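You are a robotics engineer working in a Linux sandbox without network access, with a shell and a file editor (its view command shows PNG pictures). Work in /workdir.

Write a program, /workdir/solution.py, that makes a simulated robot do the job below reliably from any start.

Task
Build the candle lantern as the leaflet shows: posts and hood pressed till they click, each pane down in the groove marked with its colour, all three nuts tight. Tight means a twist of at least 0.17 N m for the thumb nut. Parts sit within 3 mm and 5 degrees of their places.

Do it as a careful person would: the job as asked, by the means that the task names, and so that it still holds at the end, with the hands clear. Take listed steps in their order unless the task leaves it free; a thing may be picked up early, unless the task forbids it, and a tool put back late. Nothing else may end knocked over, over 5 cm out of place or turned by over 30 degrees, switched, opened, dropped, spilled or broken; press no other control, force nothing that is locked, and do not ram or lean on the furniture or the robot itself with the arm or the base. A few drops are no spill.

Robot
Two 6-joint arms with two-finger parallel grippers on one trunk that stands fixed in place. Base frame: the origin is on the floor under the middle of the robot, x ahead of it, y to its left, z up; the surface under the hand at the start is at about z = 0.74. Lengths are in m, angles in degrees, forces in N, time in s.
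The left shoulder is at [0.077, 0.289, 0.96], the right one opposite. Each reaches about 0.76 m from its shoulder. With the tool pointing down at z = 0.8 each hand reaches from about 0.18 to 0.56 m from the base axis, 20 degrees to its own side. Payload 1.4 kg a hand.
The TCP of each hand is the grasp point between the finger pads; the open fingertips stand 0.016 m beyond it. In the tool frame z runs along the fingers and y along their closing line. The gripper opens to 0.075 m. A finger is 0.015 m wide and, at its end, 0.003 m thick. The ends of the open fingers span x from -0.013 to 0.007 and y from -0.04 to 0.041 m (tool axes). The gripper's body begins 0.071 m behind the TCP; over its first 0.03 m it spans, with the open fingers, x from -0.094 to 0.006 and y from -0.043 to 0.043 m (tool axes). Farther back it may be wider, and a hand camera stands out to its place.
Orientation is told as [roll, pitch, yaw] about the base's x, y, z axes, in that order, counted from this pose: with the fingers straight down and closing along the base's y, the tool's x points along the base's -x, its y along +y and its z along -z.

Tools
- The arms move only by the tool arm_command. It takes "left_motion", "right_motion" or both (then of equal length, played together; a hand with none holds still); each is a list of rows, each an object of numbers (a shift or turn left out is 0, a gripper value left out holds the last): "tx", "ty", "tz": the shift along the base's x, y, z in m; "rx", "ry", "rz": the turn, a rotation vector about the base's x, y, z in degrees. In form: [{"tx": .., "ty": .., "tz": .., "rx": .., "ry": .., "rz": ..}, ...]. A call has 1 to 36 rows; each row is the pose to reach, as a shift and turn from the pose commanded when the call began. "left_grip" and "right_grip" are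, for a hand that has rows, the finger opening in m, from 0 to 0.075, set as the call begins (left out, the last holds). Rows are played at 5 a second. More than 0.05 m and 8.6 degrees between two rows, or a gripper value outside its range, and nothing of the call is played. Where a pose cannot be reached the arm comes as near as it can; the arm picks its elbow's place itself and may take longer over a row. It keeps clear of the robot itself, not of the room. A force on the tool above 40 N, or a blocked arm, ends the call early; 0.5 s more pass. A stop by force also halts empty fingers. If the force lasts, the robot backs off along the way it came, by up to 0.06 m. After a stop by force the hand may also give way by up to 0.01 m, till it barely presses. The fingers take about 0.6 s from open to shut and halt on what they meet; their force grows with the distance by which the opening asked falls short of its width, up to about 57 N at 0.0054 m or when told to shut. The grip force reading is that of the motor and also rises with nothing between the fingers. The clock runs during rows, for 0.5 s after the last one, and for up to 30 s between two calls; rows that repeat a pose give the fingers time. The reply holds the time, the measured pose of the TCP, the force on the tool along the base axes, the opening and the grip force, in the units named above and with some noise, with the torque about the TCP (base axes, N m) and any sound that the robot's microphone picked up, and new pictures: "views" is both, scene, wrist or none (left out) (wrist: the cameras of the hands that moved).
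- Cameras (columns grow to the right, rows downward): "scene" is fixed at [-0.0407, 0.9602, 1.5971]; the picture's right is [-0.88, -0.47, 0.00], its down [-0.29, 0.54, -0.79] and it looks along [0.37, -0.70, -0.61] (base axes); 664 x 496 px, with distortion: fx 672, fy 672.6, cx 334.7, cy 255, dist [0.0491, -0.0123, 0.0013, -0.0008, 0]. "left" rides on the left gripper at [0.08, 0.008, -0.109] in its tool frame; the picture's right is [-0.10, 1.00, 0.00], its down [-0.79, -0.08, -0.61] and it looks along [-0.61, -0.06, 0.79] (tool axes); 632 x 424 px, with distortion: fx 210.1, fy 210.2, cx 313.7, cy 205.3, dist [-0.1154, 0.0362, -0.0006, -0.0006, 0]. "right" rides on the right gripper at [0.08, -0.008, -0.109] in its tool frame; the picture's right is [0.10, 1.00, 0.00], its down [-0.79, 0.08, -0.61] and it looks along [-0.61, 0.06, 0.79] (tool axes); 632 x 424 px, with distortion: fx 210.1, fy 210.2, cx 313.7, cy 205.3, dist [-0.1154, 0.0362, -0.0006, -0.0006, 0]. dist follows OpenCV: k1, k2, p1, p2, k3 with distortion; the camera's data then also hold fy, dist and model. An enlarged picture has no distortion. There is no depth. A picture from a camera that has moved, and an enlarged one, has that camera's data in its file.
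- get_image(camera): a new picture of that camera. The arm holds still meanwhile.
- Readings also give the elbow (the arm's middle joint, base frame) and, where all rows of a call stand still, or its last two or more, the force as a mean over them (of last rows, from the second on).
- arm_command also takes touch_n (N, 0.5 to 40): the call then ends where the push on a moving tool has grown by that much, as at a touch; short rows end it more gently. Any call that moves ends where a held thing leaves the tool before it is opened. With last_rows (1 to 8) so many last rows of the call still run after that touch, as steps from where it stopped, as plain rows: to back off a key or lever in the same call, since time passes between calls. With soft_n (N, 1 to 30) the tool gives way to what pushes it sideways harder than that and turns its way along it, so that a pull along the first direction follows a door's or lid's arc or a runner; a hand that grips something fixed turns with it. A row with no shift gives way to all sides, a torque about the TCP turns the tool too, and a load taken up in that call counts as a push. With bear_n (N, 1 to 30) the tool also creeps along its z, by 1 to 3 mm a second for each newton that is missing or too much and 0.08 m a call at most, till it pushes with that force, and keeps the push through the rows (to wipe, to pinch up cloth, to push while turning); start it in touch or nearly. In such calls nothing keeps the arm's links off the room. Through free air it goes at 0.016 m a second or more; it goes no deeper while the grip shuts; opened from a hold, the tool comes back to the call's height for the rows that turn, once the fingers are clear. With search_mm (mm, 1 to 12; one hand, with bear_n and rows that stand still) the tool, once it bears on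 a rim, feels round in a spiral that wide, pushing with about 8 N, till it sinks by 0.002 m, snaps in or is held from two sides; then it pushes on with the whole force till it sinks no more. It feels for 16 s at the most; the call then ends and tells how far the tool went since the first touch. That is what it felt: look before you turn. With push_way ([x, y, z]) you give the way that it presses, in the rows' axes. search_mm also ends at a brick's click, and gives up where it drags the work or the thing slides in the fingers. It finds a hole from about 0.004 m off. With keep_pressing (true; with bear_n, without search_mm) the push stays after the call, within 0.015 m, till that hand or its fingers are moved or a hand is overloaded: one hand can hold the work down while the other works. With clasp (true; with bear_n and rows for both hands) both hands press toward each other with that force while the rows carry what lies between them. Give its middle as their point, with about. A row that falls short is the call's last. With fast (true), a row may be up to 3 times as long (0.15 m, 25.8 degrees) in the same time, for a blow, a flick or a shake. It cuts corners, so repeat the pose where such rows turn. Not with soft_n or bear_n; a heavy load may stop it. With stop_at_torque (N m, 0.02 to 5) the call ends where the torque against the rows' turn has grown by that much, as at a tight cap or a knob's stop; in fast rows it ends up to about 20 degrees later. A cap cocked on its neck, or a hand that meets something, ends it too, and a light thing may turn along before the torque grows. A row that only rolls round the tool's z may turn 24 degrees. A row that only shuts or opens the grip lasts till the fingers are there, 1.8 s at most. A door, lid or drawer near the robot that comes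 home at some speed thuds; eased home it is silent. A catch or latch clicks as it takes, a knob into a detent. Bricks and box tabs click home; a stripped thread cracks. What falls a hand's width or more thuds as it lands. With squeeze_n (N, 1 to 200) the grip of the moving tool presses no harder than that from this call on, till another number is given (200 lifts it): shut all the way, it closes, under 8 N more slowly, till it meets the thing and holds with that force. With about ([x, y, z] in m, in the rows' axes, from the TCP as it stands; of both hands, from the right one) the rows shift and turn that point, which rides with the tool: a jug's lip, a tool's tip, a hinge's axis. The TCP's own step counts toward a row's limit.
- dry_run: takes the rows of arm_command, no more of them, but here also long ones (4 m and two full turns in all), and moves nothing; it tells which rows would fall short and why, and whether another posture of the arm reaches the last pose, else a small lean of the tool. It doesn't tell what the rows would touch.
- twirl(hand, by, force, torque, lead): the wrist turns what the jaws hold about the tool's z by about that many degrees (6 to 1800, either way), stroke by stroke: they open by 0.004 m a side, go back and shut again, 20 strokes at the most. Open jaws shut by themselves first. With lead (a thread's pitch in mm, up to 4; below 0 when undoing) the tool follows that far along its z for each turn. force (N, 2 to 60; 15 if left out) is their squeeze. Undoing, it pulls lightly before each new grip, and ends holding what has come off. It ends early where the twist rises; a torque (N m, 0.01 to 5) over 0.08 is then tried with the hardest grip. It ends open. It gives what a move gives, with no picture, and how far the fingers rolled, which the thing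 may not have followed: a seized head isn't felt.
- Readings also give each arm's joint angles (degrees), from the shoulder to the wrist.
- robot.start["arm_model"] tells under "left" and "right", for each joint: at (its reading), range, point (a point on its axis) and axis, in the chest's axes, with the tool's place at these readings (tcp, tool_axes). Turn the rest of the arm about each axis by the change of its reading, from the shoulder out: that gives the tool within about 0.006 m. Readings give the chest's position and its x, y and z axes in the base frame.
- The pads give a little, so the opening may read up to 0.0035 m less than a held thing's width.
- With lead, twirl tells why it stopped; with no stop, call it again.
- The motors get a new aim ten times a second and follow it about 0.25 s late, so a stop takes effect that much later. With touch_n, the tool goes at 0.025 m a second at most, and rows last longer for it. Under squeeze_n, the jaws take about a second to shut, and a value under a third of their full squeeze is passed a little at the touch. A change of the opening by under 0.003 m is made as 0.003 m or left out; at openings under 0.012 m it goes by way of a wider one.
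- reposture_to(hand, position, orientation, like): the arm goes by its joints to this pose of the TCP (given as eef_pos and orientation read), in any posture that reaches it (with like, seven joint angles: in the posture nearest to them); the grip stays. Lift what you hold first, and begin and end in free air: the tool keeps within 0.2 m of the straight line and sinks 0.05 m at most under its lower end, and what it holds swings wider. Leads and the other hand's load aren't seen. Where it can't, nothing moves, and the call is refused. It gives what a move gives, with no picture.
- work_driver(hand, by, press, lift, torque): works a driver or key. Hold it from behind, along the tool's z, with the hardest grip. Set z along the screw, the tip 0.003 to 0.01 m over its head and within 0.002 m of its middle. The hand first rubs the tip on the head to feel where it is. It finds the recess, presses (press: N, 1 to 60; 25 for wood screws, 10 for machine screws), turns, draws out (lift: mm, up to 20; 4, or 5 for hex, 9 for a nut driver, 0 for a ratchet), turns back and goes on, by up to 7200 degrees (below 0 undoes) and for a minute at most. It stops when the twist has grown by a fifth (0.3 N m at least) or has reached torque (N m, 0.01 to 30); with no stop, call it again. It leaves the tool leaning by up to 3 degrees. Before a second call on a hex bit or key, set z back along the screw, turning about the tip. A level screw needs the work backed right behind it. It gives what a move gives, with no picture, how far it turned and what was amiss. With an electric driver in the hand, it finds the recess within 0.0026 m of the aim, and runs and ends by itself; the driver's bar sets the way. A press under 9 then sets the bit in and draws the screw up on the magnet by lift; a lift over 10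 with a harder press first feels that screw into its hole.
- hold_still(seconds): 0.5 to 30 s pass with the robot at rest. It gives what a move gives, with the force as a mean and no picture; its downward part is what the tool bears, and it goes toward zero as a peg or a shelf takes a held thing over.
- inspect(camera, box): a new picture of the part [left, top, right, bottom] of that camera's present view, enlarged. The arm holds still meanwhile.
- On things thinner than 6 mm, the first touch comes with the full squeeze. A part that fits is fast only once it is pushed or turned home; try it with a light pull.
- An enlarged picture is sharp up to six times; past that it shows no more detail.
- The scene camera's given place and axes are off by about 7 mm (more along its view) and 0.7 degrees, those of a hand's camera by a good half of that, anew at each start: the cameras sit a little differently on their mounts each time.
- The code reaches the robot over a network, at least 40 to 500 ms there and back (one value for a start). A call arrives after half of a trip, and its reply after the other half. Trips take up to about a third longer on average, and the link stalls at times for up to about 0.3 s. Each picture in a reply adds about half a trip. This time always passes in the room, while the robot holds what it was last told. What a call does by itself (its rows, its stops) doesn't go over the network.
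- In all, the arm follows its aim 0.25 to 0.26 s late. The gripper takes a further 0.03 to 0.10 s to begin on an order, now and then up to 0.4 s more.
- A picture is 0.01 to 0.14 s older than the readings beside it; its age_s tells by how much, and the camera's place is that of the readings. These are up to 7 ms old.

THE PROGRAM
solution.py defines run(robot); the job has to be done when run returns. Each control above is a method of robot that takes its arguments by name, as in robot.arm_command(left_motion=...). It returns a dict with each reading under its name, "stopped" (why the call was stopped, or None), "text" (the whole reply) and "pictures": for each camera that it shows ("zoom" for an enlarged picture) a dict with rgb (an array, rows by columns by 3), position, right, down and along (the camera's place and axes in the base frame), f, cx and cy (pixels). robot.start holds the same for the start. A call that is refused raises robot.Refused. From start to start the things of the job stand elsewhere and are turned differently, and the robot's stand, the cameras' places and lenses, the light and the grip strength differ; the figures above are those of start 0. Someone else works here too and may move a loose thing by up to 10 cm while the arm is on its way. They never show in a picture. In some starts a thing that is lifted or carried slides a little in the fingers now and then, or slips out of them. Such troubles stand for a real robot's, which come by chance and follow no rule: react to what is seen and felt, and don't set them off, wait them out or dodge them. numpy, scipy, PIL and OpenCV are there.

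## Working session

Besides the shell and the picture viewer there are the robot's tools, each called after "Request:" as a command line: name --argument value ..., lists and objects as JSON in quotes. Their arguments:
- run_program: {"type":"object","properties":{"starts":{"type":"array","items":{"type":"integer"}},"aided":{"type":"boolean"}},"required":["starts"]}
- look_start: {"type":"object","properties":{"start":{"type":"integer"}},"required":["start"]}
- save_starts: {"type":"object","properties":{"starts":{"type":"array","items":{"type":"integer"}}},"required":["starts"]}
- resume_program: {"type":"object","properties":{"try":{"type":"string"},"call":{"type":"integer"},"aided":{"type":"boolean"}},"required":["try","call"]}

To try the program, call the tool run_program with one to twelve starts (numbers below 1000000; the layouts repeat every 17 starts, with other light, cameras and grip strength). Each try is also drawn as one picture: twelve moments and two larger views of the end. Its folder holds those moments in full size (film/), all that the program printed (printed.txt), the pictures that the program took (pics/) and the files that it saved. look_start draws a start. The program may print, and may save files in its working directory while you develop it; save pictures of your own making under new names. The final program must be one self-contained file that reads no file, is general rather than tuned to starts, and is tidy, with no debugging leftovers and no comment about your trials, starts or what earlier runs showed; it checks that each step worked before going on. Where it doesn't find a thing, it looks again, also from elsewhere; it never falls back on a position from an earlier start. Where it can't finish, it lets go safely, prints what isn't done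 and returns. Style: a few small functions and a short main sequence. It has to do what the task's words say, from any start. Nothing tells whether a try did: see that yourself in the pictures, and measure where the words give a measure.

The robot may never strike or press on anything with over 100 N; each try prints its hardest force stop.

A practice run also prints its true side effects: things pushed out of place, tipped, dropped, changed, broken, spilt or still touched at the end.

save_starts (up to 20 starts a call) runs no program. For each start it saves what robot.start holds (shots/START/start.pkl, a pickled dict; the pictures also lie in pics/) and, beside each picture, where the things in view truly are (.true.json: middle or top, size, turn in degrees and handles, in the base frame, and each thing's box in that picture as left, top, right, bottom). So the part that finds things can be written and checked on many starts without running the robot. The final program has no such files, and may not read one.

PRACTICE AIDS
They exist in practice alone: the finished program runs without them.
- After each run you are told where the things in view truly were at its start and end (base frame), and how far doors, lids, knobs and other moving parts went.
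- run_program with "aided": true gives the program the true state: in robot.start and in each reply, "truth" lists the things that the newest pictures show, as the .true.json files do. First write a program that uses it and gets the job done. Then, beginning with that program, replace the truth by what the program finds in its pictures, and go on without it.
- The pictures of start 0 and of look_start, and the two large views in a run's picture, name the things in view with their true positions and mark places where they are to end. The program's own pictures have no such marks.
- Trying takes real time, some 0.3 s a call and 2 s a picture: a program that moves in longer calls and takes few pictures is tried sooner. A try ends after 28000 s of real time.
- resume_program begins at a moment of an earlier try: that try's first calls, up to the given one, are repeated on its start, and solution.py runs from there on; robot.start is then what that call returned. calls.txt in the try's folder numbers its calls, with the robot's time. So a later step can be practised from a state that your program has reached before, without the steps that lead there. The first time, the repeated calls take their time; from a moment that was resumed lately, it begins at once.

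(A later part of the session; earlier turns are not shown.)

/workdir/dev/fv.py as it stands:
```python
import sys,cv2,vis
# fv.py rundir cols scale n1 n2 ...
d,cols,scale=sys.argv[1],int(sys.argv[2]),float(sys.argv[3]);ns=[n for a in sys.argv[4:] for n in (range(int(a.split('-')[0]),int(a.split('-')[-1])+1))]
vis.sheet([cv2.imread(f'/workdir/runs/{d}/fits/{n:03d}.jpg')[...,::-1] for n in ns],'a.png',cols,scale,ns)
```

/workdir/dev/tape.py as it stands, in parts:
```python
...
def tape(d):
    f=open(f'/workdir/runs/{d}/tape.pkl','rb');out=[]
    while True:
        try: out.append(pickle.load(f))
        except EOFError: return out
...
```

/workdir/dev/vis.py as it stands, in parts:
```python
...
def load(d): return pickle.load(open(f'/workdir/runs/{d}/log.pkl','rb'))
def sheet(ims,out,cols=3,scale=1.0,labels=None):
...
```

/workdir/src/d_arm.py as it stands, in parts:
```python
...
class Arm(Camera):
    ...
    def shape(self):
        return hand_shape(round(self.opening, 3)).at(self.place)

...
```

View /workdir/tmp/a.png

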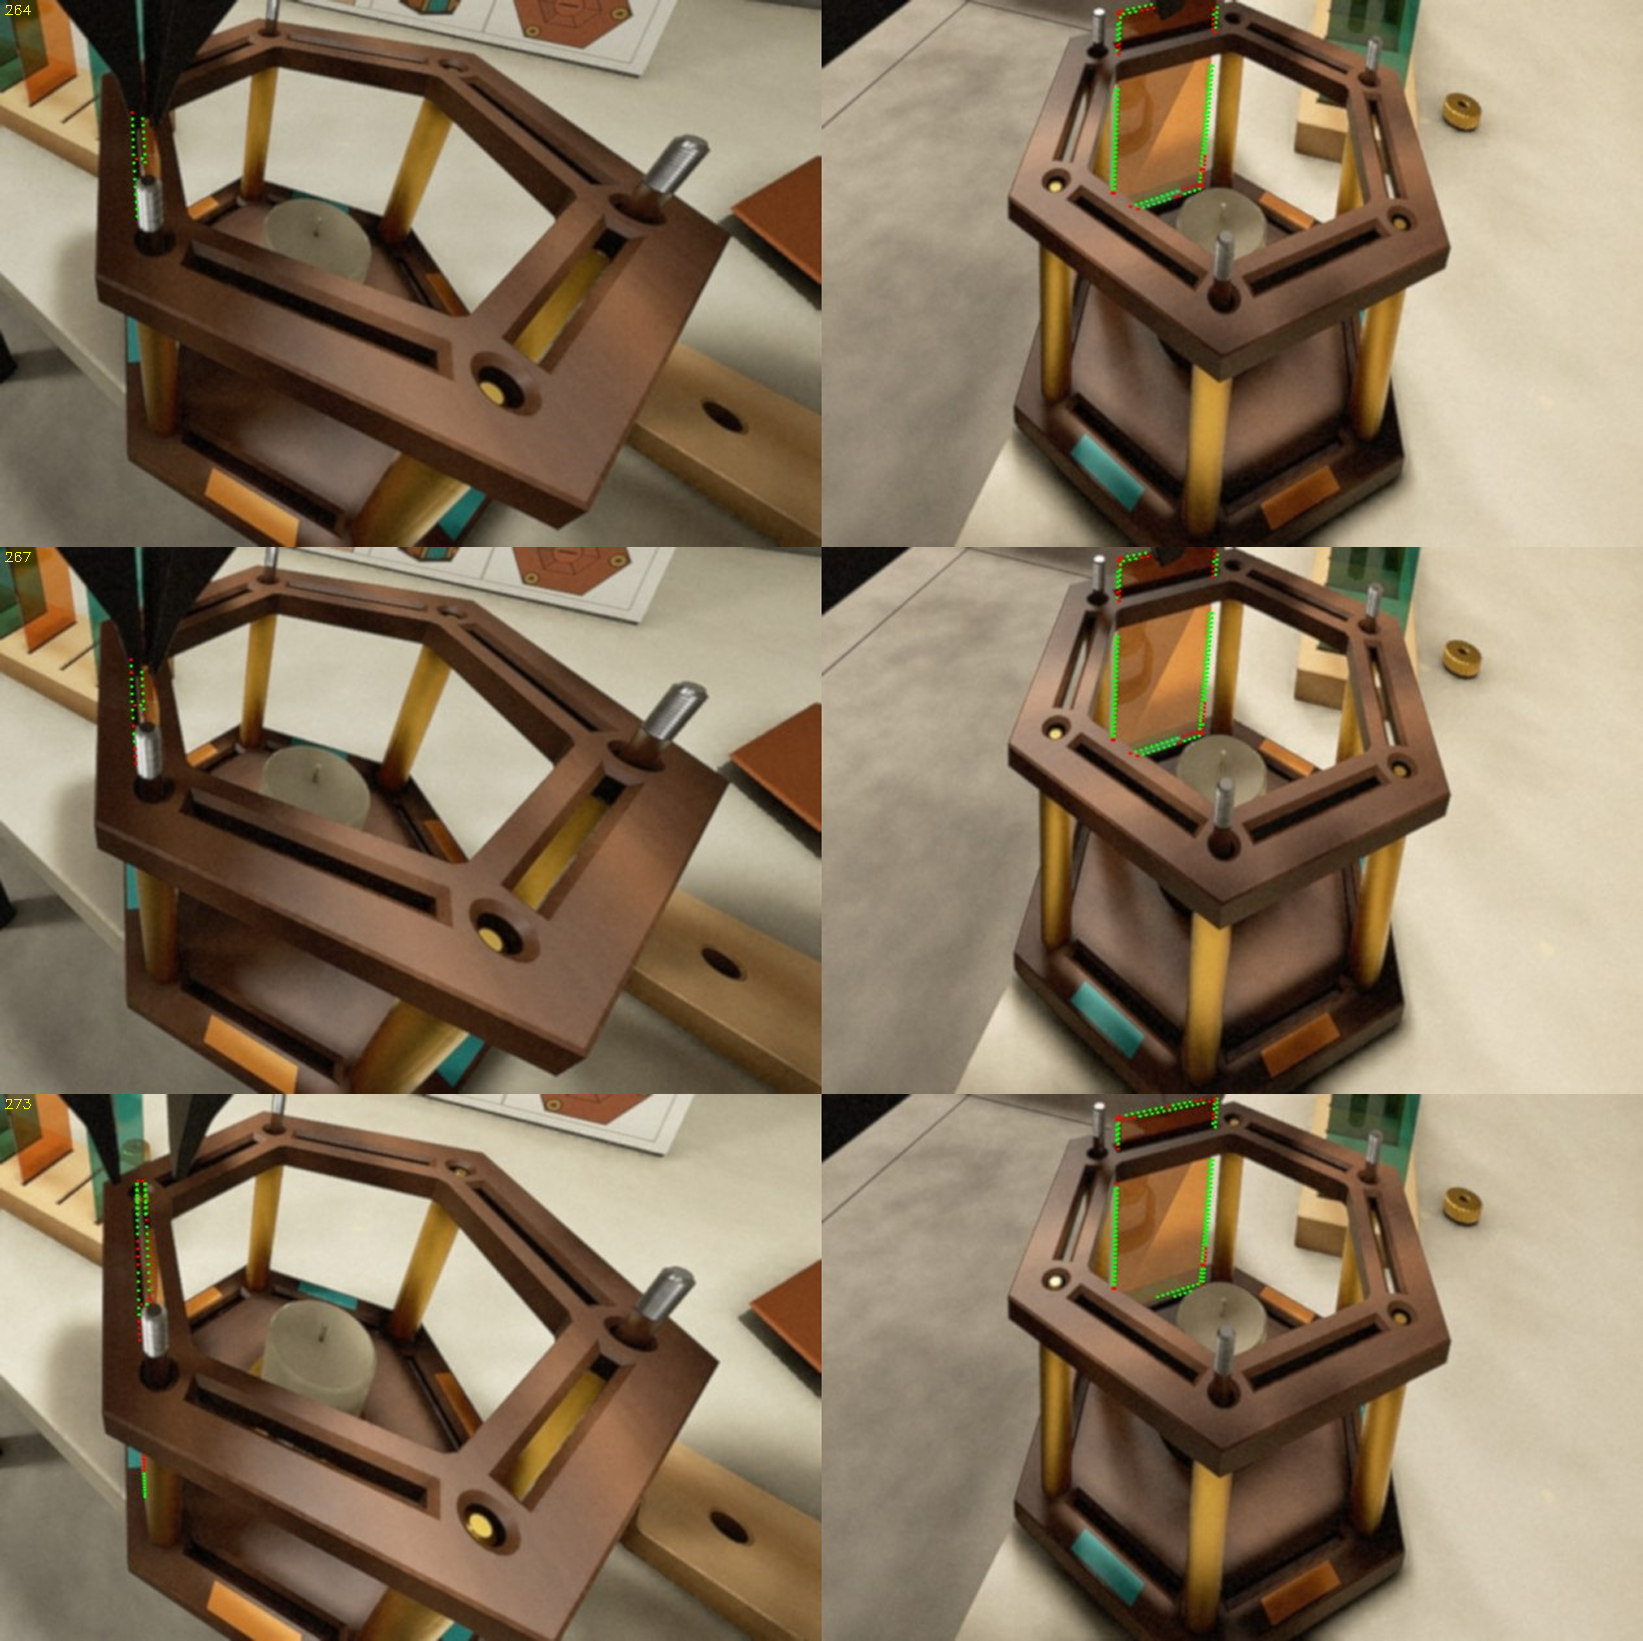

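```bash
cd /workdir && ls runs/016_start3 | head -40; cat runs/016_start3/printed.txt | tail; sed -n '425,432p' runs/016_start3/calls.txt | cut -c1-300; grep -rh "heard" runs/*/log.txt | sed 's/.*TEXT//' | sort | uniq -c; python3 - <<'E'
import pickle
f=open('/workdir/runs/016_start3/tape.pkl','rb');i=0
while True:
    try: n,k,r=pickle.load(f)
    except EOFError: break
    if i in (428,429,447): print(i,n,len(k.get('left_motion',[])),r['text'])
    i+=1
E
```

```text
calls.txt
ck0098.cell
ck0137.cell
ck0166.cell
ck0195.cell
ck0221.cell
ck0247.cell
ck0273.cell
ck0301.cell
ck0329.cell
ck0358.cell
ck0399.cell
crash.cell
film
film.png
fits
log.txt
pics
printed.txt
solution.py
tape.pkl
g.local)]))
    ~~~~~~^^^^^^^^^^^^^^^^^^^^^^^^^^^^^^^^^^^^^^^^^^^^^^^^^^^^^^^^^^^^^^^^^^^^^
  File "solution.py", line 1073, in travel
    raise Trouble('no free way')
<run_path>.Trouble: no free way

425 859.3 s arm_command
426 859.6 s inspect
427 860.3 s inspect
428 862.8 s arm_command
429 867.5 s arm_command
430 867.8 s inspect
431 868.5 s inspect
432 870.6 s arm_command
      1  ['heard: pop']
      4  ['heard: snap']
428 arm_command 6 time_s: 862.8
left_eef_pos: [0.3719, 0.1367, 0.9971]
left_orientation: [0.1, -18.6, 44.7]
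left_wrist_force: [3.6, -2.6, 2.5]
left_ft_torque: [0.07, 0.05, -0.03]
left_grip_width: 0.0018
left_grasp_force: 55.9
left_joint angles: [29.4, 15.7, 0.0, 81.6, 77.5, 107.9, 73.3]
left_elbow: [0.14, 0.2551, 1.2141]
right_eef_pos: [0.4211, -0.0052, 1.0442]
right_orientation: [-2.2, -38.9, 100.9]
right_wrist_force: [-4.0, -0.8, -3.3]
right_ft_torque: [0.0, -0.06, -0.08]
right_grip_width: 0.0749
right_grasp_force: 0.0
right_joint angles: [31.4, 36.2, 0.0, 44.6, 81.0, 54.9, -62.9]
right_elbow: [0.2099, -0.2079, 1.1731]
left joints allow a turn about the tool's z of: [40.0, -40.0]
chest position: [0.0001, -0.0001, 0.9602]
chest axes: [[1.0, 0.0, 0.0], [0.0, 1.0, 0.0], [0.0, 0.0, 1.0]]
429 arm_command 19 time_s: 867.5
left_eef_pos: [0.3732, 0.1377, 0.9075]
left_orientation: [0.3, -19.2, 43.7]
left_wrist_force: [-1.0, 1.2, 2.7]
left_ft_torque: [0.11, 0.03, -0.2]
left_grip_width: 0.0018
left_grasp_force: 56.1
left_joint angles: [29.5, 17.0, 0.0, 100.5, 57.0, 108.4, 72.3]
left_elbow: [0.1451, 0.252, 1.2119]
right_eef_pos: [0.4211, -0.0051, 1.0442]
right_orientation: [-2.2, -38.9, 100.9]
right_wrist_force: [-3.9, -1.6, -2.1]
right_ft_torque: [-0.02, -0.07, -0.04]
right_grip_width: 0.0749
right_grasp_force: 0.1
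right_joint angles: [31.4, 36.2, 0.0, 44.5, 81.0, 54.9, -62.9]
right_elbow: [0.2099, -0.2079, 1.1731]
left joints allow a turn about the tool's z of: [70.0, -40.0]
chest position: [0.0001, -0.0001, 0.9602]
chest axes: [[1.0, 0.0, 0.0], [0.0, 1.0, 0.0], [0.0, 0.0, 1.0]]
heard: pop
447 arm_command 4 time_s: 887.2
left_eef_pos: [0.3726, 0.1367, 0.8963]
left_orientation: [1.5, -20.6, 43.6]
left_wrist_force: [-1.7, 2.6, -2.9]
left_ft_torque: [0.07, -0.02, -0.37]
left_grip_width: 0.0018
left_grasp_force: 55.9
left_joint angles: [30.5, 18.5, 0.0, 101.2, 56.0, 110.2, 73.6]
left_elbow: [0.1491, 0.2471, 1.21]
right_eef_pos: [0.4212, -0.0046, 1.0442]
right_orientation: [-2.2, -39.0, 101.0]
right_wrist_force: [-2.5, -2.2, -1.6]
right_ft_torque: [0.0, -0.03, -0.01]
right_grip_width: 0.0749
right_grasp_force: 0.0
right_joint angles: [31.5, 36.3, 0.0, 44.4, 81.0, 54.9, -62.9]
right_elbow: [0.2099, -0.2079, 1.1731]
left joints allow a turn about the tool's z of: [60.0, -40.0]
chest position: [0.0001, -0.0001, 0.9602]
chest axes: [[1.0, 0.0, 0.0], [0.0, 1.0, 0.0], [0.0, 0.0, 1.0]]
```

```bash
cd /workdir && grep -v 'glide\|travel' runs/016_start0/log.txt | tail -60 | cut -c1-200; echo; grep -v 'glide\|travel' runs/016_start12/log.txt | grep -i 'pane\|votes\|settle\|BASE' | cut -c1-200
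```

```text
[c72 151s cpu26]   fit#68 calibrate_arm base right q=0.66 at [0.5347 0.028  0.741 ] d [1.3 1.  1. ] [0.  0.1 0.2]
[c75 161s cpu27]   fit#69 settle base left q=0.66 at [0.5331 0.0262 0.7399] d [-0.4 -1.  -0.1] [-0.1 -0.  -0. ]
[c75 161s cpu27] settle [0.6568 0.4703]
[c78 171s cpu27]   fit#70 settle roof right q=0.61 at [ 0.6214 -0.2196  0.7404] d [0.2 1.2 0.4] [-0.1 -0.   0.1]
[c78 171s cpu27] settle [0.615 0.675]
[c81 179s cpu27]   fit#71 settle pane rack left q=0.46 at [0.3822 0.2719 0.7393] d [-13.1  -2.3  -0.7] [ 1.1  0.2 -1.5]
[c81 179s cpu27] settle [0.402  0.457  0.3862]
[c84 187s cpu28]   fit#72 settle post rack right q=0.53 at [ 0.3719 -0.2024  0.7394] d [ 1.5  0.4 -0.6] [ 0.   0.1 -0. ]
[c84 187s cpu28] settle [0.4708 0.4787 0.5338 0.5725 0.4234 0.4498]
[c96 206s cpu29]   fit#73 candidates cup scene+scene+scene+left+right+left+right q=0.34 at [ 0.4505 -0.3419  0.7395] d [ 2.5 -1.9 -0.5] [-0.  -0.  -4.9]
[c96 206s cpu29]   fit#74 candidates cup scene+scene+scene+left+right+left+right q=0.20 at [ 0.4364 -0.3094  0.7405] d [ 4.4 10.6  0.5] [0.2 0.  0. ]
[c96 206s cpu29]   fit#75 candidates cup scene+scene+scene+left+right+left+right q=0.22 at [ 0.4326 -0.3018  0.744 ] d [-3.4 -1.8  4. ] [0.2 0.  0.1]
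[c96 206s cpu30]   fit#76 candidates cup scene+scene+scene+left+right+left+right q=0.23 at [ 0.4089 -0.3513  0.7366] d [-15.1  -7.3  -3.4] [ 0.  -0.1 -5.8]
[c96 206s cpu30]   fit#77 candidates cup scene+scene+scene+left+right+left+right q=0.22 at [ 0.4314 -0.2986  0.7459] d [ 15.4 -14.6   5.9] [0.2 0.  0. ]
[c96 206s cpu30]   fit#78 candidates hood scene+scene+scene+left+right+left+right q=0.30 at [ 0.5617 -0.3968  0.7385] d [ 1.7 -0.8 -1.5] [-0.  0.  0.]
[c96 206s cpu31]   fit#79 candidates hood scene+scene+scene+left+right+left+right q=0.34 at [ 0.7765 -0.1254  0.7419] d [-7.5  6.6  1.9] [-0.  -0.   0.2]
[c96 206s cpu31]   fit#80 candidates hood scene+scene+scene+left+right+left+right q=0.25 at [ 0.7953 -0.1524  0.7388] d [-0.7 -4.4 -1.2] [-0.  -0.  -0.3]
[c96 206s cpu31]   fit#81 candidates hood scene+scene+scene+left+right+left+right q=0.28 at [ 0.8416 -0.0768  0.7417] d [ 5.6 -4.8  1.7] [-0.2 -0.1 -0. ]
[c96 206s cpu31]   fit#82 candidates hood scene+scene+scene+left+right+left+right q=0.34 at [ 0.7756 -0.1245  0.7424] d [ -4.4 -12.5   2.4] [0. 0. 0.]
[c96 206s cpu32]   fit#83 candidates nut scene+scene+scene+left+right+left+right q=0.71 at [0.373  0.1    0.7415] d [1.  0.  1.5] [ 0.1  0.1 -0. ]
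[c96 206s cpu32]   fit#84 candidates nut scene+scene+scene+left+right+left+right q=0.72 at [0.3105 0.087  0.7401] d [ 2.5 -1.   0.1] [0. 0. 0.]
[c96 206s cpu32]   fit#85 candidates nut scene+scene+scene+left+right+left+right q=0.28 at [ 0.441  -0.3363  0.7406] d [ 1.  -4.3  0.6] [ 0.  0. -0.]
[c96 206s cpu32]   fit#86 candidates nut scene+scene+scene+left+right+left+right q=0.21 at [ 0.4524 -0.3105  0.7406] d [8.4 1.5 0.6] [-0.  0. -0.]
[c96 206s cpu32]   fit#87 candidates nut scene+scene+scene+left+right+left+right q=0.31 at [ 0.4409 -0.3364  0.7415] d [16.9  7.6  1.5] [-0.  0. -0.]
[c96 206s cpu34]   fit#88 candidates candle scene+scene+scene+left+right+left+right q=0.74 at [0.3987 0.4275 0.7397] d [-1.3 -0.5 -0.3] [-0.1 -0.1  3.2]
[c96 206s cpu34]   fit#89 candidates candle scene+scene+scene+left+right+left+right q=0.31 at [0.7829 0.2205 0.7374] d [ 2.9  0.5 -2.6] [ 0.1  0.  -1.2]
[c96 206s cpu34]   fit#90 candidates candle scene+scene+scene+left+right+left+right q=0.41 at [0.7857 0.1801 0.7327] d [ 5.7 -7.9 -7.3] [-0.1 -0.1  5.4]
[c96 206s cpu34]   fit#91 candidates candle scene+scene+scene+left+right+left+right q=0.31 at [0.7812 0.1049 0.7406] d [-2.8  0.9  0.6] [ 0.  0. -4.]
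[c96 206s cpu34]   fit#92 candidates candle scene+scene+scene+left+right+left+right q=0.29 at [ 0.3972 -0.3303  0.7383] d [13.2  5.7 -1.7] [-0.1  0.  -0. ]
[c102 229s cpu36]   fit#93 candidates cup scene+scene+scene+left+right+left+right+left+right q=0.41 at [ 0.4509 -0.3407  0.7405] d [-1.1 -0.7  0.5] [-0.2 -0.   0.1]
[c102 229s cpu36]   fit#94 candidates cup scene+scene+scene+left+right+left+right+left+right q=0.41 at [ 0.4508 -0.3405  0.7406] d [ 10.8 -20.5   0.6] [-0.2 -0.1 -0.8]
[c102 229s cpu36]   fit#95 candidates cup scene+scene+scene+left+right+left+right+left+right q=0.13 at [0.4061 0.5717 0.7387] d [-1.9 -4.3 -1.3] [ 0.1 -0.   0. ]
[c102 229s cpu36]   fit#96 candidates cup scene+scene+scene+left+right+left+right+left+right q=0.15 at [ 0.4331 -0.3022  0.7455] d [9.1 1.8 5.5] [ 0.3  0.  -0. ]
[c102 229s cpu37]   fit#97 candidates cup scene+scene+scene+left+right+left+right+left+right q=0.42 at [ 0.4503 -0.3421  0.7398] d [26.3  1.9 -0.2] [-0.1 -0.2  4.1]
[c102 229s cpu37]   fit#98 candidates hood scene+scene+scene+left+right+left+right+left+right q=0.33 at [ 0.562  -0.3968  0.738 ] d [ 2.  -0.8 -2. ] [-0.  0.  0.]
[c102 229s cpu38]   fit#99 candidates hood scene+scene+scene+left+right+left+right+left+right q=0.35 at [ 0.7765 -0.1254  0.742 ] d [-7.5  6.6  2. ] [-0.1 -0.   0. ]
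[c102 229s cpu38]   fit#100 candidates hood scene+scene+scene+left+right+left+right+left+right q=0.22 at [ 0.7868 -0.1548  0.734 ] d [-9.2 -6.8 -6. ] [ 0. -0.  0.]
[c102 229s cpu38]   fit#101 candidates hood scene+scene+scene+left+right+left+right+left+right q=0.28 at [ 0.8416 -0.0768  0.7417] d [ 5.6 -4.8  1.7] [-0.2 -0.1 -0. ]
[c102 229s cpu38]   fit#102 candidates hood scene+scene+scene+left+right+left+right+left+right q=0.34 at [ 0.7762 -0.125   0.7422] d [-11.8 -13.    2.2] [ 0.  -0.   0.2]
[c102 229s cpu39]   fit#103 candidates nut scene+scene+scene+left+right+left+right+left+right q=0.20 at [0.3977 0.5698 0.7365] d [ -6.3 -10.2  -3.5] [0. 0. 0.]
[c102 229s cpu39]   fit#104 candidates nut scene+scene+scene+left+right+left+right+left+right q=0.15 at [0.3928 0.5672 0.7409] d [0.8 3.2 0.9] [-0. -0. -0.]
[c102 229s cpu39]   fit#105 candidates nut scene+scene+scene+left+right+left+right+left+right q=0.64 at [0.3621 0.0078 0.7407] d [-1.9 -0.2  0.7] [ 0. -0. -0.]
[c102 229s cpu39]   fit#106 candidates nut scene+scene+scene+left+right+left+right+left+right q=0.27 at [ 0.4355 -0.3332  0.741 ] d [  3.5 -21.2   1. ] [ 0.  0. -0.]
[c102 229s cpu39]   fit#107 candidates nut scene+scene+scene+left+right+left+right+left+right q=0.03 at [ 0.4161 -0.2482  0.7374] d [-7.9 11.8 -2.6] [-0. -0.  0.]
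[c108 252s cpu41]   fit#108 candidates hood scene+scene+scene+left+right+left+right+left+right+left+right q=0.34 at [ 0.5618 -0.3967  0.7383] d [ 1.8 -0.7 -1.7] [-0.  0. -0.]
[c108 252s cpu41]   fit#109 candidates hood scene+scene+scene+left+right+left+right+left+right+left+right q=0.33 at [ 0.7771 -0.1254  0.7419] d [-10.9   6.6   1.9] [-0.1 -0.  -0. ]
[c108 252s cpu41]   fit#110 candidates hood scene+scene+scene+left+right+left+right+left+right+left+right q=0.21 at [ 0.7958 -0.1522  0.7393] d [-4.2 -0.2 -0.7] [-0.  -0.   0.1]
[c108 252s cpu41]   fit#111 candidates hood scene+scene+scene+left+right+left+right+left+right+left+right q=0.32 at [ 0.7785 -0.1252  0.7414] d [-13.5 -13.2   1.4] [ 0.1 -0.1  0.3]
[c108 252s cpu42]   fit#112 candidates hood scene+scene+scene+left+right+left+right+left+right+left+right q=0.32 at [ 0.7726 -0.1209  0.7452] d [4.6 3.1 5.2] [-0.1  0.   0. ]
[c108 252s cpu42] Traceback (most recent call last):
  File "solution.py", line 1785, in run
    cell=Cell(robot);survey(cell);cell.ready=False
                     ~~~~~~^^^^^^
  File "solution.py", line 1338, in survey
    find_loose(cell)
    ~~~~~~~~~~^^^^^^
  File "solution.py", line 1324, in find_loose
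    raise Trouble('not found: ' + ', '.join(kind.name for kind in missing))
<run_path>.Trouble: not found: hood


[c7 7s cpu3]   fit#1 candidates base scene+scene+scene q=0.70 at [0.502  0.0267 0.7386] d [-2.   2.7 -1.4] [0.2 0.3 4.3]
[c7 7s cpu4]   fit#2 candidates base scene+scene+scene q=0.44 at [0.6036 0.3203 0.7345] d [ 3.6  8.3 -5.5] [0.1 0.2 8.1]
[c7 7s cpu13]   fit#13 candidates pane rack scene+scene+scene q=0.69 at [0.3774 0.3015 0.7396] d [ -6.6 -10.5  -0.4] [  0.1  -0.1 -10.5]
[c7 7s cpu13]   fit#14 candidates pane rack scene+scene+scene q=0.35 at [0.3944 0.3723 0.7389] d [ 2.4 -3.7 -1.1] [ 0.3  1.  -5.8]
[c7 7s cpu13]   fit#15 candidates pane rack scene+scene+scene q=0.57 at [0.3866 0.3302 0.7441] d [ -5.4 -13.8   4.1] [  0.2   0.2 -10.3]
[c7 7s cpu14]   fit#16 candidates pane rack scene+scene+scene q=0.69 at [0.3772 0.2995 0.7415] d [ 9.2 19.5  1.5] [ 0.1 -0.   1.5]
[c7 7s cpu14]   fit#17 candidates pane rack scene+scene+scene q=0.30 at [0.3996 0.4025 0.7426] d [  7.6 -13.5   2.6] [ 0.1  1.3 -5. ]
[c9 7s cpu14]   fit#19 note_scene base scene q=0.72 at [0.5062 0.0205 0.7406] d [ 4.1 -6.2  0.6] [-0.2  0.1  0. ]
[c13 27s cpu15]   fit#22 calibrate_arm base left q=0.90 at [ 0.4794 -0.0001  0.9573] d [-1.9 -5.6  2.9] [-0.2  0.1 -0.1]
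[c14 27s cpu15]   fit#23 calibrate_arm base left q=0.69 at [ 0.5219 -0.0124  0.7541] d [ 14.6 -35.4  14.1] [-6.1 -3.1 -1.4]
[c16 31s cpu16]   fit#24 calibrate_arm base left q=0.92 at [0.3735 0.1521 0.9755] d [-0.1 -0.1  0. ] [ 0.   0.1 -0. ]
[c17 31s cpu16]   fit#25 calibrate_arm base left q=0.69 at [0.4955 0.035  0.7417] d [-3.2  2.7  1.7] [-0.1  0.3 -0.1]
[c19 36s cpu16]   fit#26 calibrate_arm base left q=0.71 at [0.4985 0.0312 0.742 ] d [ 0.9 -4.3  2. ] [-0.7 -0.2 -0.5]
[c25 49s cpu17]   fit#29 calibrate_arm base left q=0.65 at [0.5022 0.0373 0.7373] d [ 0.9 -3.2 -2.7] [-0.6 -0.1 -0.3]
[c27 53s cpu17]   fit#30 calibrate_arm base left q=0.68 at [0.5026 0.0394 0.744 ] d [ 2.2 -1.2  4. ] [ 0.1 -0.3  0.3]
[c29 55s cpu17]   fit#31 calibrate_arm base left q=0.70 at [0.4999 0.0419 0.7388] d [-0.3  0.8 -1.2] [0.4 0.1 0.2]
[c33 63s cpu18]   fit#33 calibrate_arm base left q=0.68 at [0.4973 0.0347 0.7401] d [-1.1 -3.7  0.1] [ 0.   0.4 -0.2]
[c35 66s cpu18]   fit#34 calibrate_arm base left q=0.68 at [0.4984 0.0353 0.7406] d [ 0.1 -1.9  0.6] [-0.  0.  0.]
[c37 69s cpu19]   fit#35 calibrate_arm base left q=0.70 at [0.4986 0.0364 0.7408] d [ 0.2 -0.   0.8] [-0. -0.  0.]
[c42 83s cpu19]   fit#37 calibrate_arm base right q=0.88 at [0.4851 0.0008 0.951 ] d [ 6.1  1.1 -5.8] [-0.1 -0.  -0.2]
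[c43 83s cpu20]   fit#38 calibrate_arm base right q=0.70 at [0.5068 0.0208 0.7205] d [  8.6 -15.5 -19.5] [-0.5  4.5 -2. ]
[c45 88s cpu20]   fit#39 calibrate_arm base right q=0.76 at [ 0.496  -0.0859  1.0081] d [-0.1 -0.1  0. ] [ 0.2 -0.  -0.2]
[c46 88s cpu20]   fit#40 calibrate_arm base right q=0.71 at [0.5037 0.038  0.738 ] d [-0.  -1.7 -2. ] [-0.7  0.4  0.4]
[c48 94s cpu21]   fit#41 calibrate_arm base right q=0.71 at [0.5064 0.0366 0.7361] d [ 0.5 -2.9 -3.9] [-0.1  0.1 -0.1]
[c58 116s cpu22]   fit#46 calibrate_arm base right q=0.70 at [0.5076 0.042  0.7402] d [-0.6  1.4  0.2] [ 0.1 -0.   0.2]
[c60 119s cpu23]   fit#47 calibrate_arm base right q=0.69 at [0.5073 0.0404 0.7392] d [-1.  -0.1 -0.8] [-0.   0.2 -0. ]
[c64 126s cpu23]   fit#49 calibrate_arm base right q=0.70 at [0.5089 0.0405 0.7399] d [ 0.6 -0.1 -0.1] [ 0.   0.  -0.1]
[c68 133s cpu24]   fit#51 calibrate_arm base right q=0.74 at [0.508  0.041  0.7398] d [-0.4  0.2 -0.2] [-0.   0.   0.1]
[c71 144s cpu24]   fit#52 settle base left q=0.68 at [0.5071 0.0401 0.7391] d [-1.3 -0.6 -0.9] [-0.2  0.1 -0.1]
[c71 144s cpu24] settle [0.6753 0.4662]
[c74 154s cpu25]   fit#53 settle roof right q=0.58 at [ 0.5446 -0.1867  0.7389] d [ 0.4  0.9 -1.1] [-0.1  0.   0.2]
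[c74 154s cpu25] settle [0.5837 0.6464]
[c77 161s cpu25]   fit#54 settle pane rack left q=0.45 at [0.3776 0.3137 0.7391] d [ 0.2 12.2 -0.9] [ 0.8 -0.2  1.3]
[c77 161s cpu25] settle [0.3918 0.4506 0.3779]
[c80 169s cpu26]   fit#55 settle post rack right q=0.56 at [ 0.3836 -0.1995  0.7397] d [-0.7  1.2 -0.3] [0.  0.1 0.3]
[c80 169s cpu26] settle [0.4963 0.501  0.5561 0.5862 0.4434 0.4636]
[c92 186s cpu32] base [0.5071 0.0401 0.74  ] 113.5
[c92 186s cpu32] pane rack [0.3776 0.3137 0.74  ] 74.8
[c124 251s cpu36] BASE WAY 0.10191507016826318 10 left [ 0.0466  0.1075  0.      0.      0.     -1.3914]
[c126 255s cpu36]   fit#76 grasp base left q=0.69 at [0.5082 0.0394 0.7398] d [ 1.1 -0.7 -0.2] [ 0.1  0.  -0. ]
[c129 259s cpu36] grasped base 0.0052
[c132 262s cpu36]   fit#77 see_held base left q=0.68 at [0.4997 0.0488 0.7662] d [-1.5  0.7 -1.7] [ 0.9  0.3 -1.1]
[c134 267s cpu37]   fit#78 see_held base left q=0.66 at [0.3902 0.0455 0.7593] d [-0.3  1.3 -0.1] [ 0.1  0.2 -0.1]
[c139 274s cpu37] BASE GOAL [0.39 0.04] 33.76617482255306
[c141 277s cpu37]   fit#79 set_up_base base left q=0.67 at [0.3913 0.0429 0.74  ] d [ 0. -1. -0.] [ 0.   0.1 -0.4]
[c143 279s cpu37]   fit#80 read_colours base left q=0.67 at [0.3911 0.0432 0.7398] d [-0.2  0.3 -0.2] [0.1 0.  0.1]
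[c143 279s cpu37] votes [ 0.5591 -0.56    0.56   -0.56    0.5577 -0.56  ]
[c145 282s cpu38]   fit#81 read_colours pane rack left q=0.44 at [0.3769 0.3155 0.7391] d [-0.7  1.8 -0.9] [ 0.9 -0.2  0.1]
[c145 282s cpu38] votes [-0.6432  0.6657  0.6837  0.0545  0.0337  0.6837]
[c147 285s cpu38]   fit#82 read_colours pane rack left q=0.46 at [0.3771 0.3141 0.7397] d [-0.5  0.4 -0.3] [ 0.8 -0.2 -0. ]
[c147 285s cpu38] votes [-1.3243  1.3457  1.3444  0.0993 -0.1821  1.3509]
[c149 288s cpu38]   fit#83 read_colours pane rack left q=0.46 at [0.3769 0.3159 0.7391] d [-0.7  2.2 -0.9] [ 1.  -0.2  0.2]
[c149 288s cpu38] votes [-1.779   1.9866  1.9611  0.1494 -0.1263  2.0346]
[c151 291s cpu38]   fit#84 read_colours pane rack left q=0.43 at [0.3768 0.314  0.7386] d [-0.8  0.3 -1.4] [ 0.3  0.  -0.1]
[c151 291s cpu38] votes [-2.0403  2.6442  2.6186  0.1451 -0.276   2.7152]
    set_up_base(cell);cell.ready=True;checkpoint(cell,'base')
  File "solution.py", line 1644, in set_up_base
    for pane, orange in zip(panes, read_colours(cell, rack, patches)):
<run_path>.Trouble: the colours on the pane rack are unclear
```

```bash
cd /workdir/dev && python3 - <<'E'
import cv2,vis
ims=[cv2.imread(f'/workdir/runs/016_start12/fits/{n:03d}.jpg')[...,::-1] for n in (54,81,82,83)]+[cv2.imread('/workdir/runs/016_start0/fits/071.jpg')[...,::-1],cv2.imread('/workdir/runs/016_start3/fits/216.jpg')[...,::-1]]
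vis.sheet(ims,'a.png',2,1.3,list(range(6)))
im=cv2.imread('/workdir/runs/016_start0/fits/108.jpg')[...,::-1];print(im.shape)
vis.sheet([im[:,632*k:632*k+632] for k in range(im.shape[1]//632)],'b.png',3,1,list(range(11)))
E
```

```text
(421, 6952, 3)
```

View /workdir/tmp/a.png

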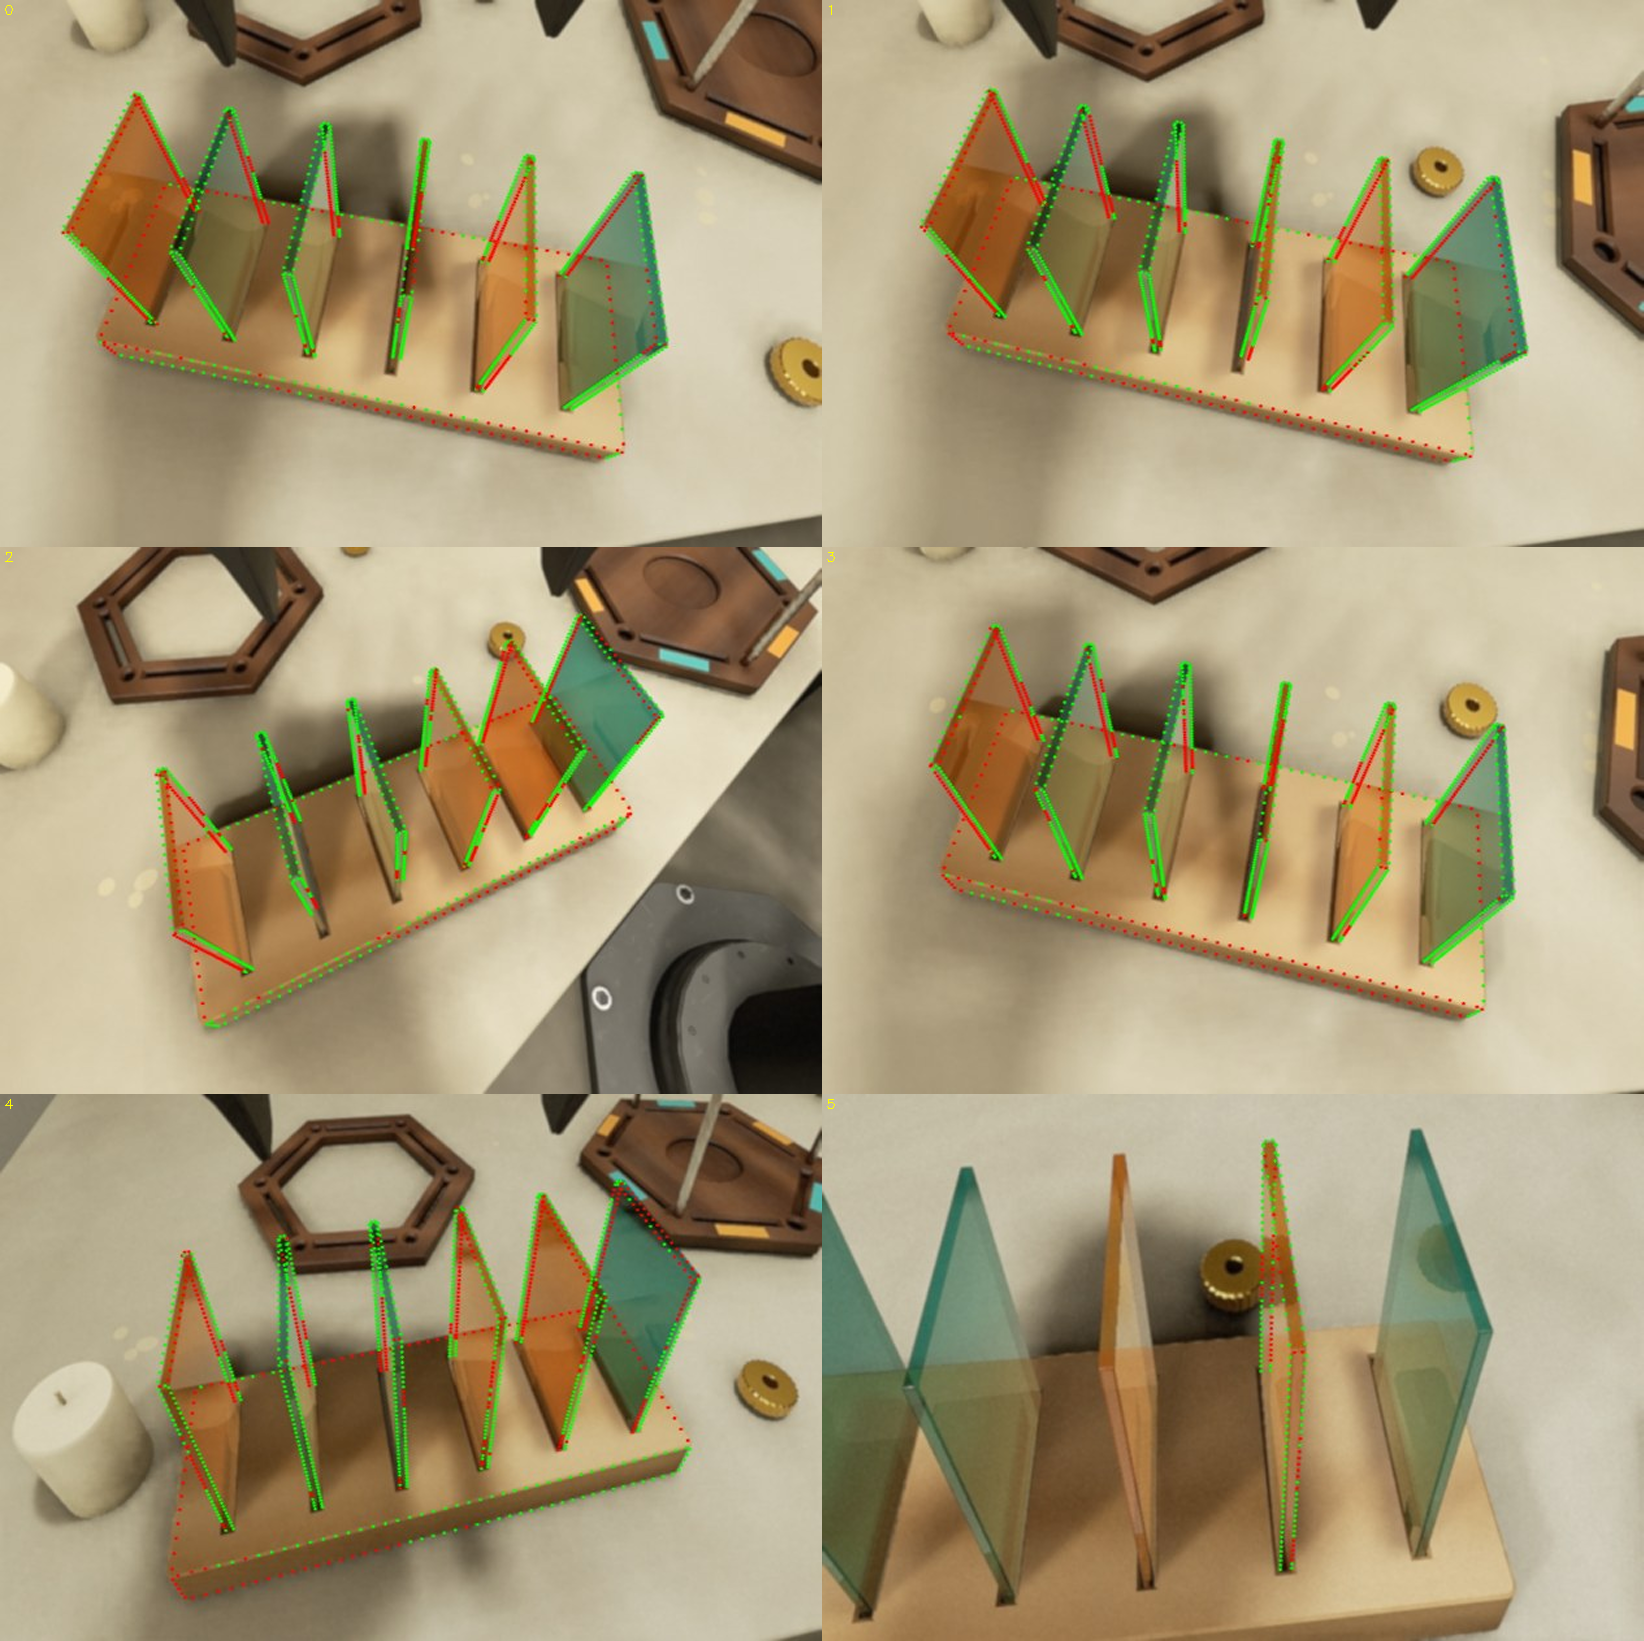

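View /workdir/tmp/b.png

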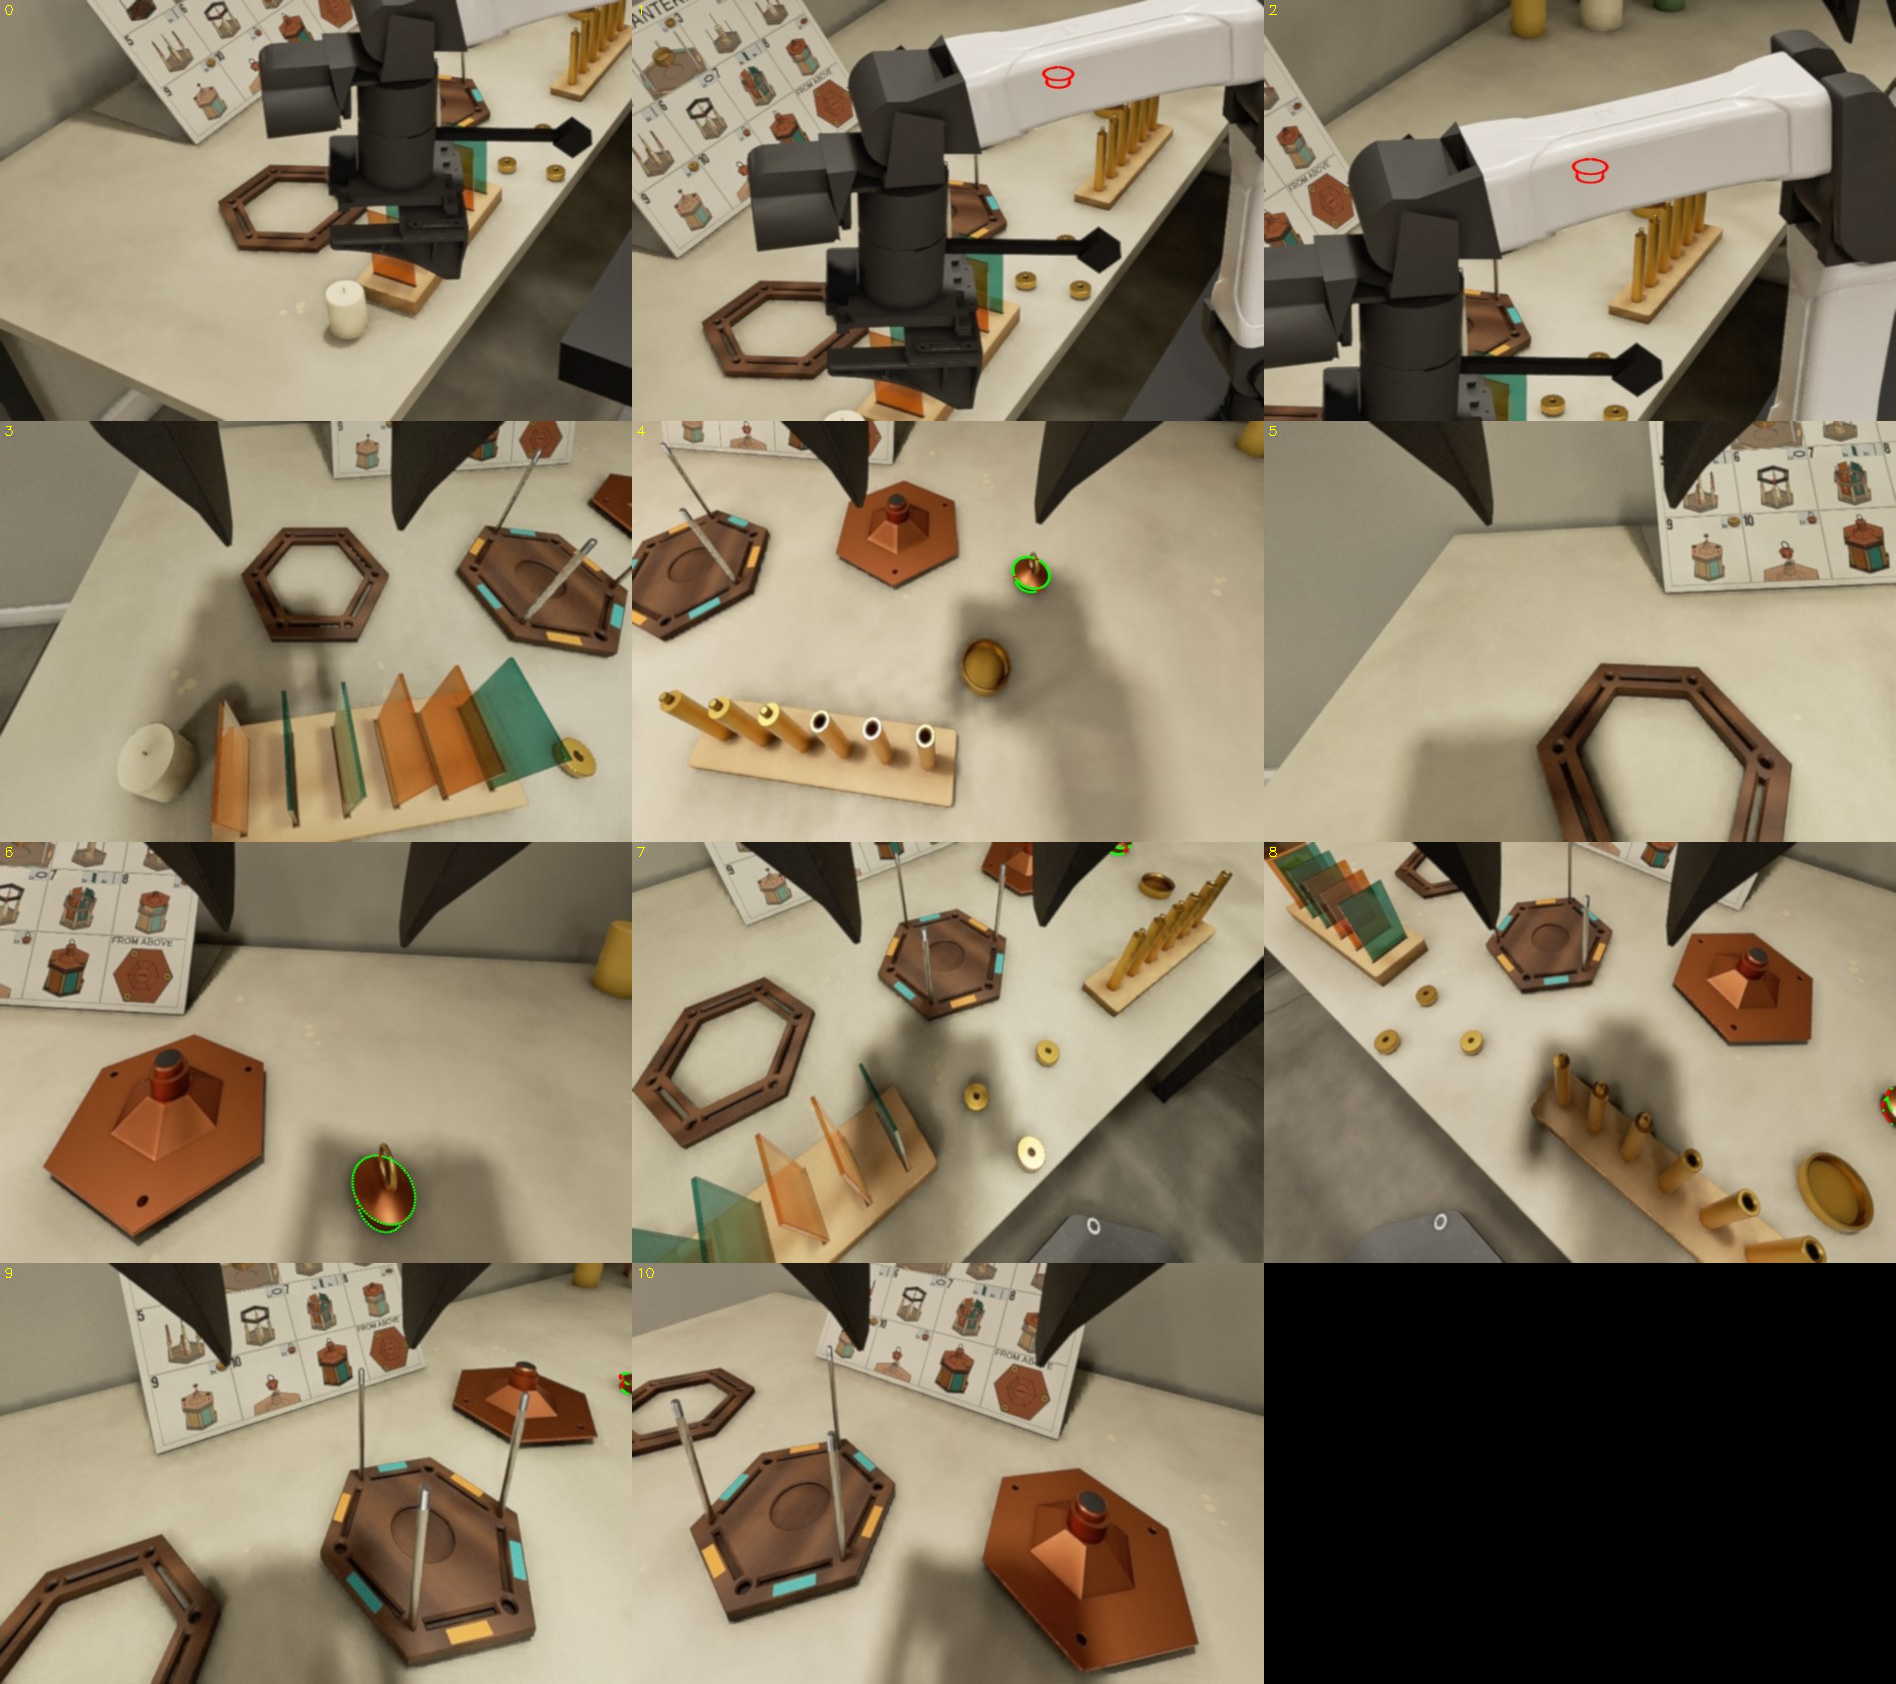

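```bash
cd /workdir && grep -n -A8 "^def park" runs/013_start5/solution.py; ls runs/016_start3/film runs/016_start3/pics | head -30; grep -n "CHECKPOINT\|TEXT" runs/016_start3/log.txt | cut -c1-100; tail -3 runs/016_start3/calls.txt; cd dev; python3 fv.py 016_start3 1 1.3 231 234 237
```

```text
1047:def park(cell, arm):
1048-    angles = np.array([42 * arm.side, 2, 6, -14, 0, -7 * arm.side]) * DEGREE
1049-    if abs(arm.angles - angles).max() > 0.1:
1050-        travel(cell, arm, angles)
1051-
1052-
1053-def go_alone(cell, arm, angles, opening=None):
1054-    """Travel with the other arm out of the way."""
1055-    park(cell, cell.other(arm))
runs/016_start3/film:
00_0s.png
01_44s.png
02_74s.png
03_115s.png
04_171s.png
05_215s.png
06_307s.png
07_388s.png
08_545s.png
09_752s.png
10_838s.png
11_933s.png

runs/016_start3/pics:
000_left.json
000_left.png
000_right.json
000_right.png
000_scene.json
000_scene.png
006_zoom.json
006_zoom.png
007_zoom.json
007_zoom.png
008_zoom.json
008_zoom.png
010_zoom.json
010_zoom.png
012_zoom.json
184:[c98 238s cpu33] CHECKPOINT 98 survey
233:[c137 318s cpu38] CHECKPOINT 137 base
276:[c166 371s cpu42] CHECKPOINT 166 cup
319:[c195 430s cpu46] CHECKPOINT 195 candle
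360:[c221 480s cpu50] CHECKPOINT 221 sleeve
401:[c247 534s cpu53] CHECKPOINT 247 sleeve
442:[c273 586s cpu56] CHECKPOINT 273 sleeve
476:[c296 633s cpu59]    TEXT ['heard: snap']
484:[c301 637s cpu60] CHECKPOINT 301 post
518:[c324 682s cpu63]    TEXT ['heard: snap']
526:[c329 686s cpu63] CHECKPOINT 329 post
561:[c353 733s cpu66]    TEXT ['heard: snap']
569:[c358 738s cpu67] CHECKPOINT 358 post
634:[c399 809s cpu74] CHECKPOINT 399 frame
681:[c429 868s cpu80]    TEXT ['heard: pop']
479 929.7 s arm_command
480 930.8 s arm_command
481 933.2 s arm_command
```

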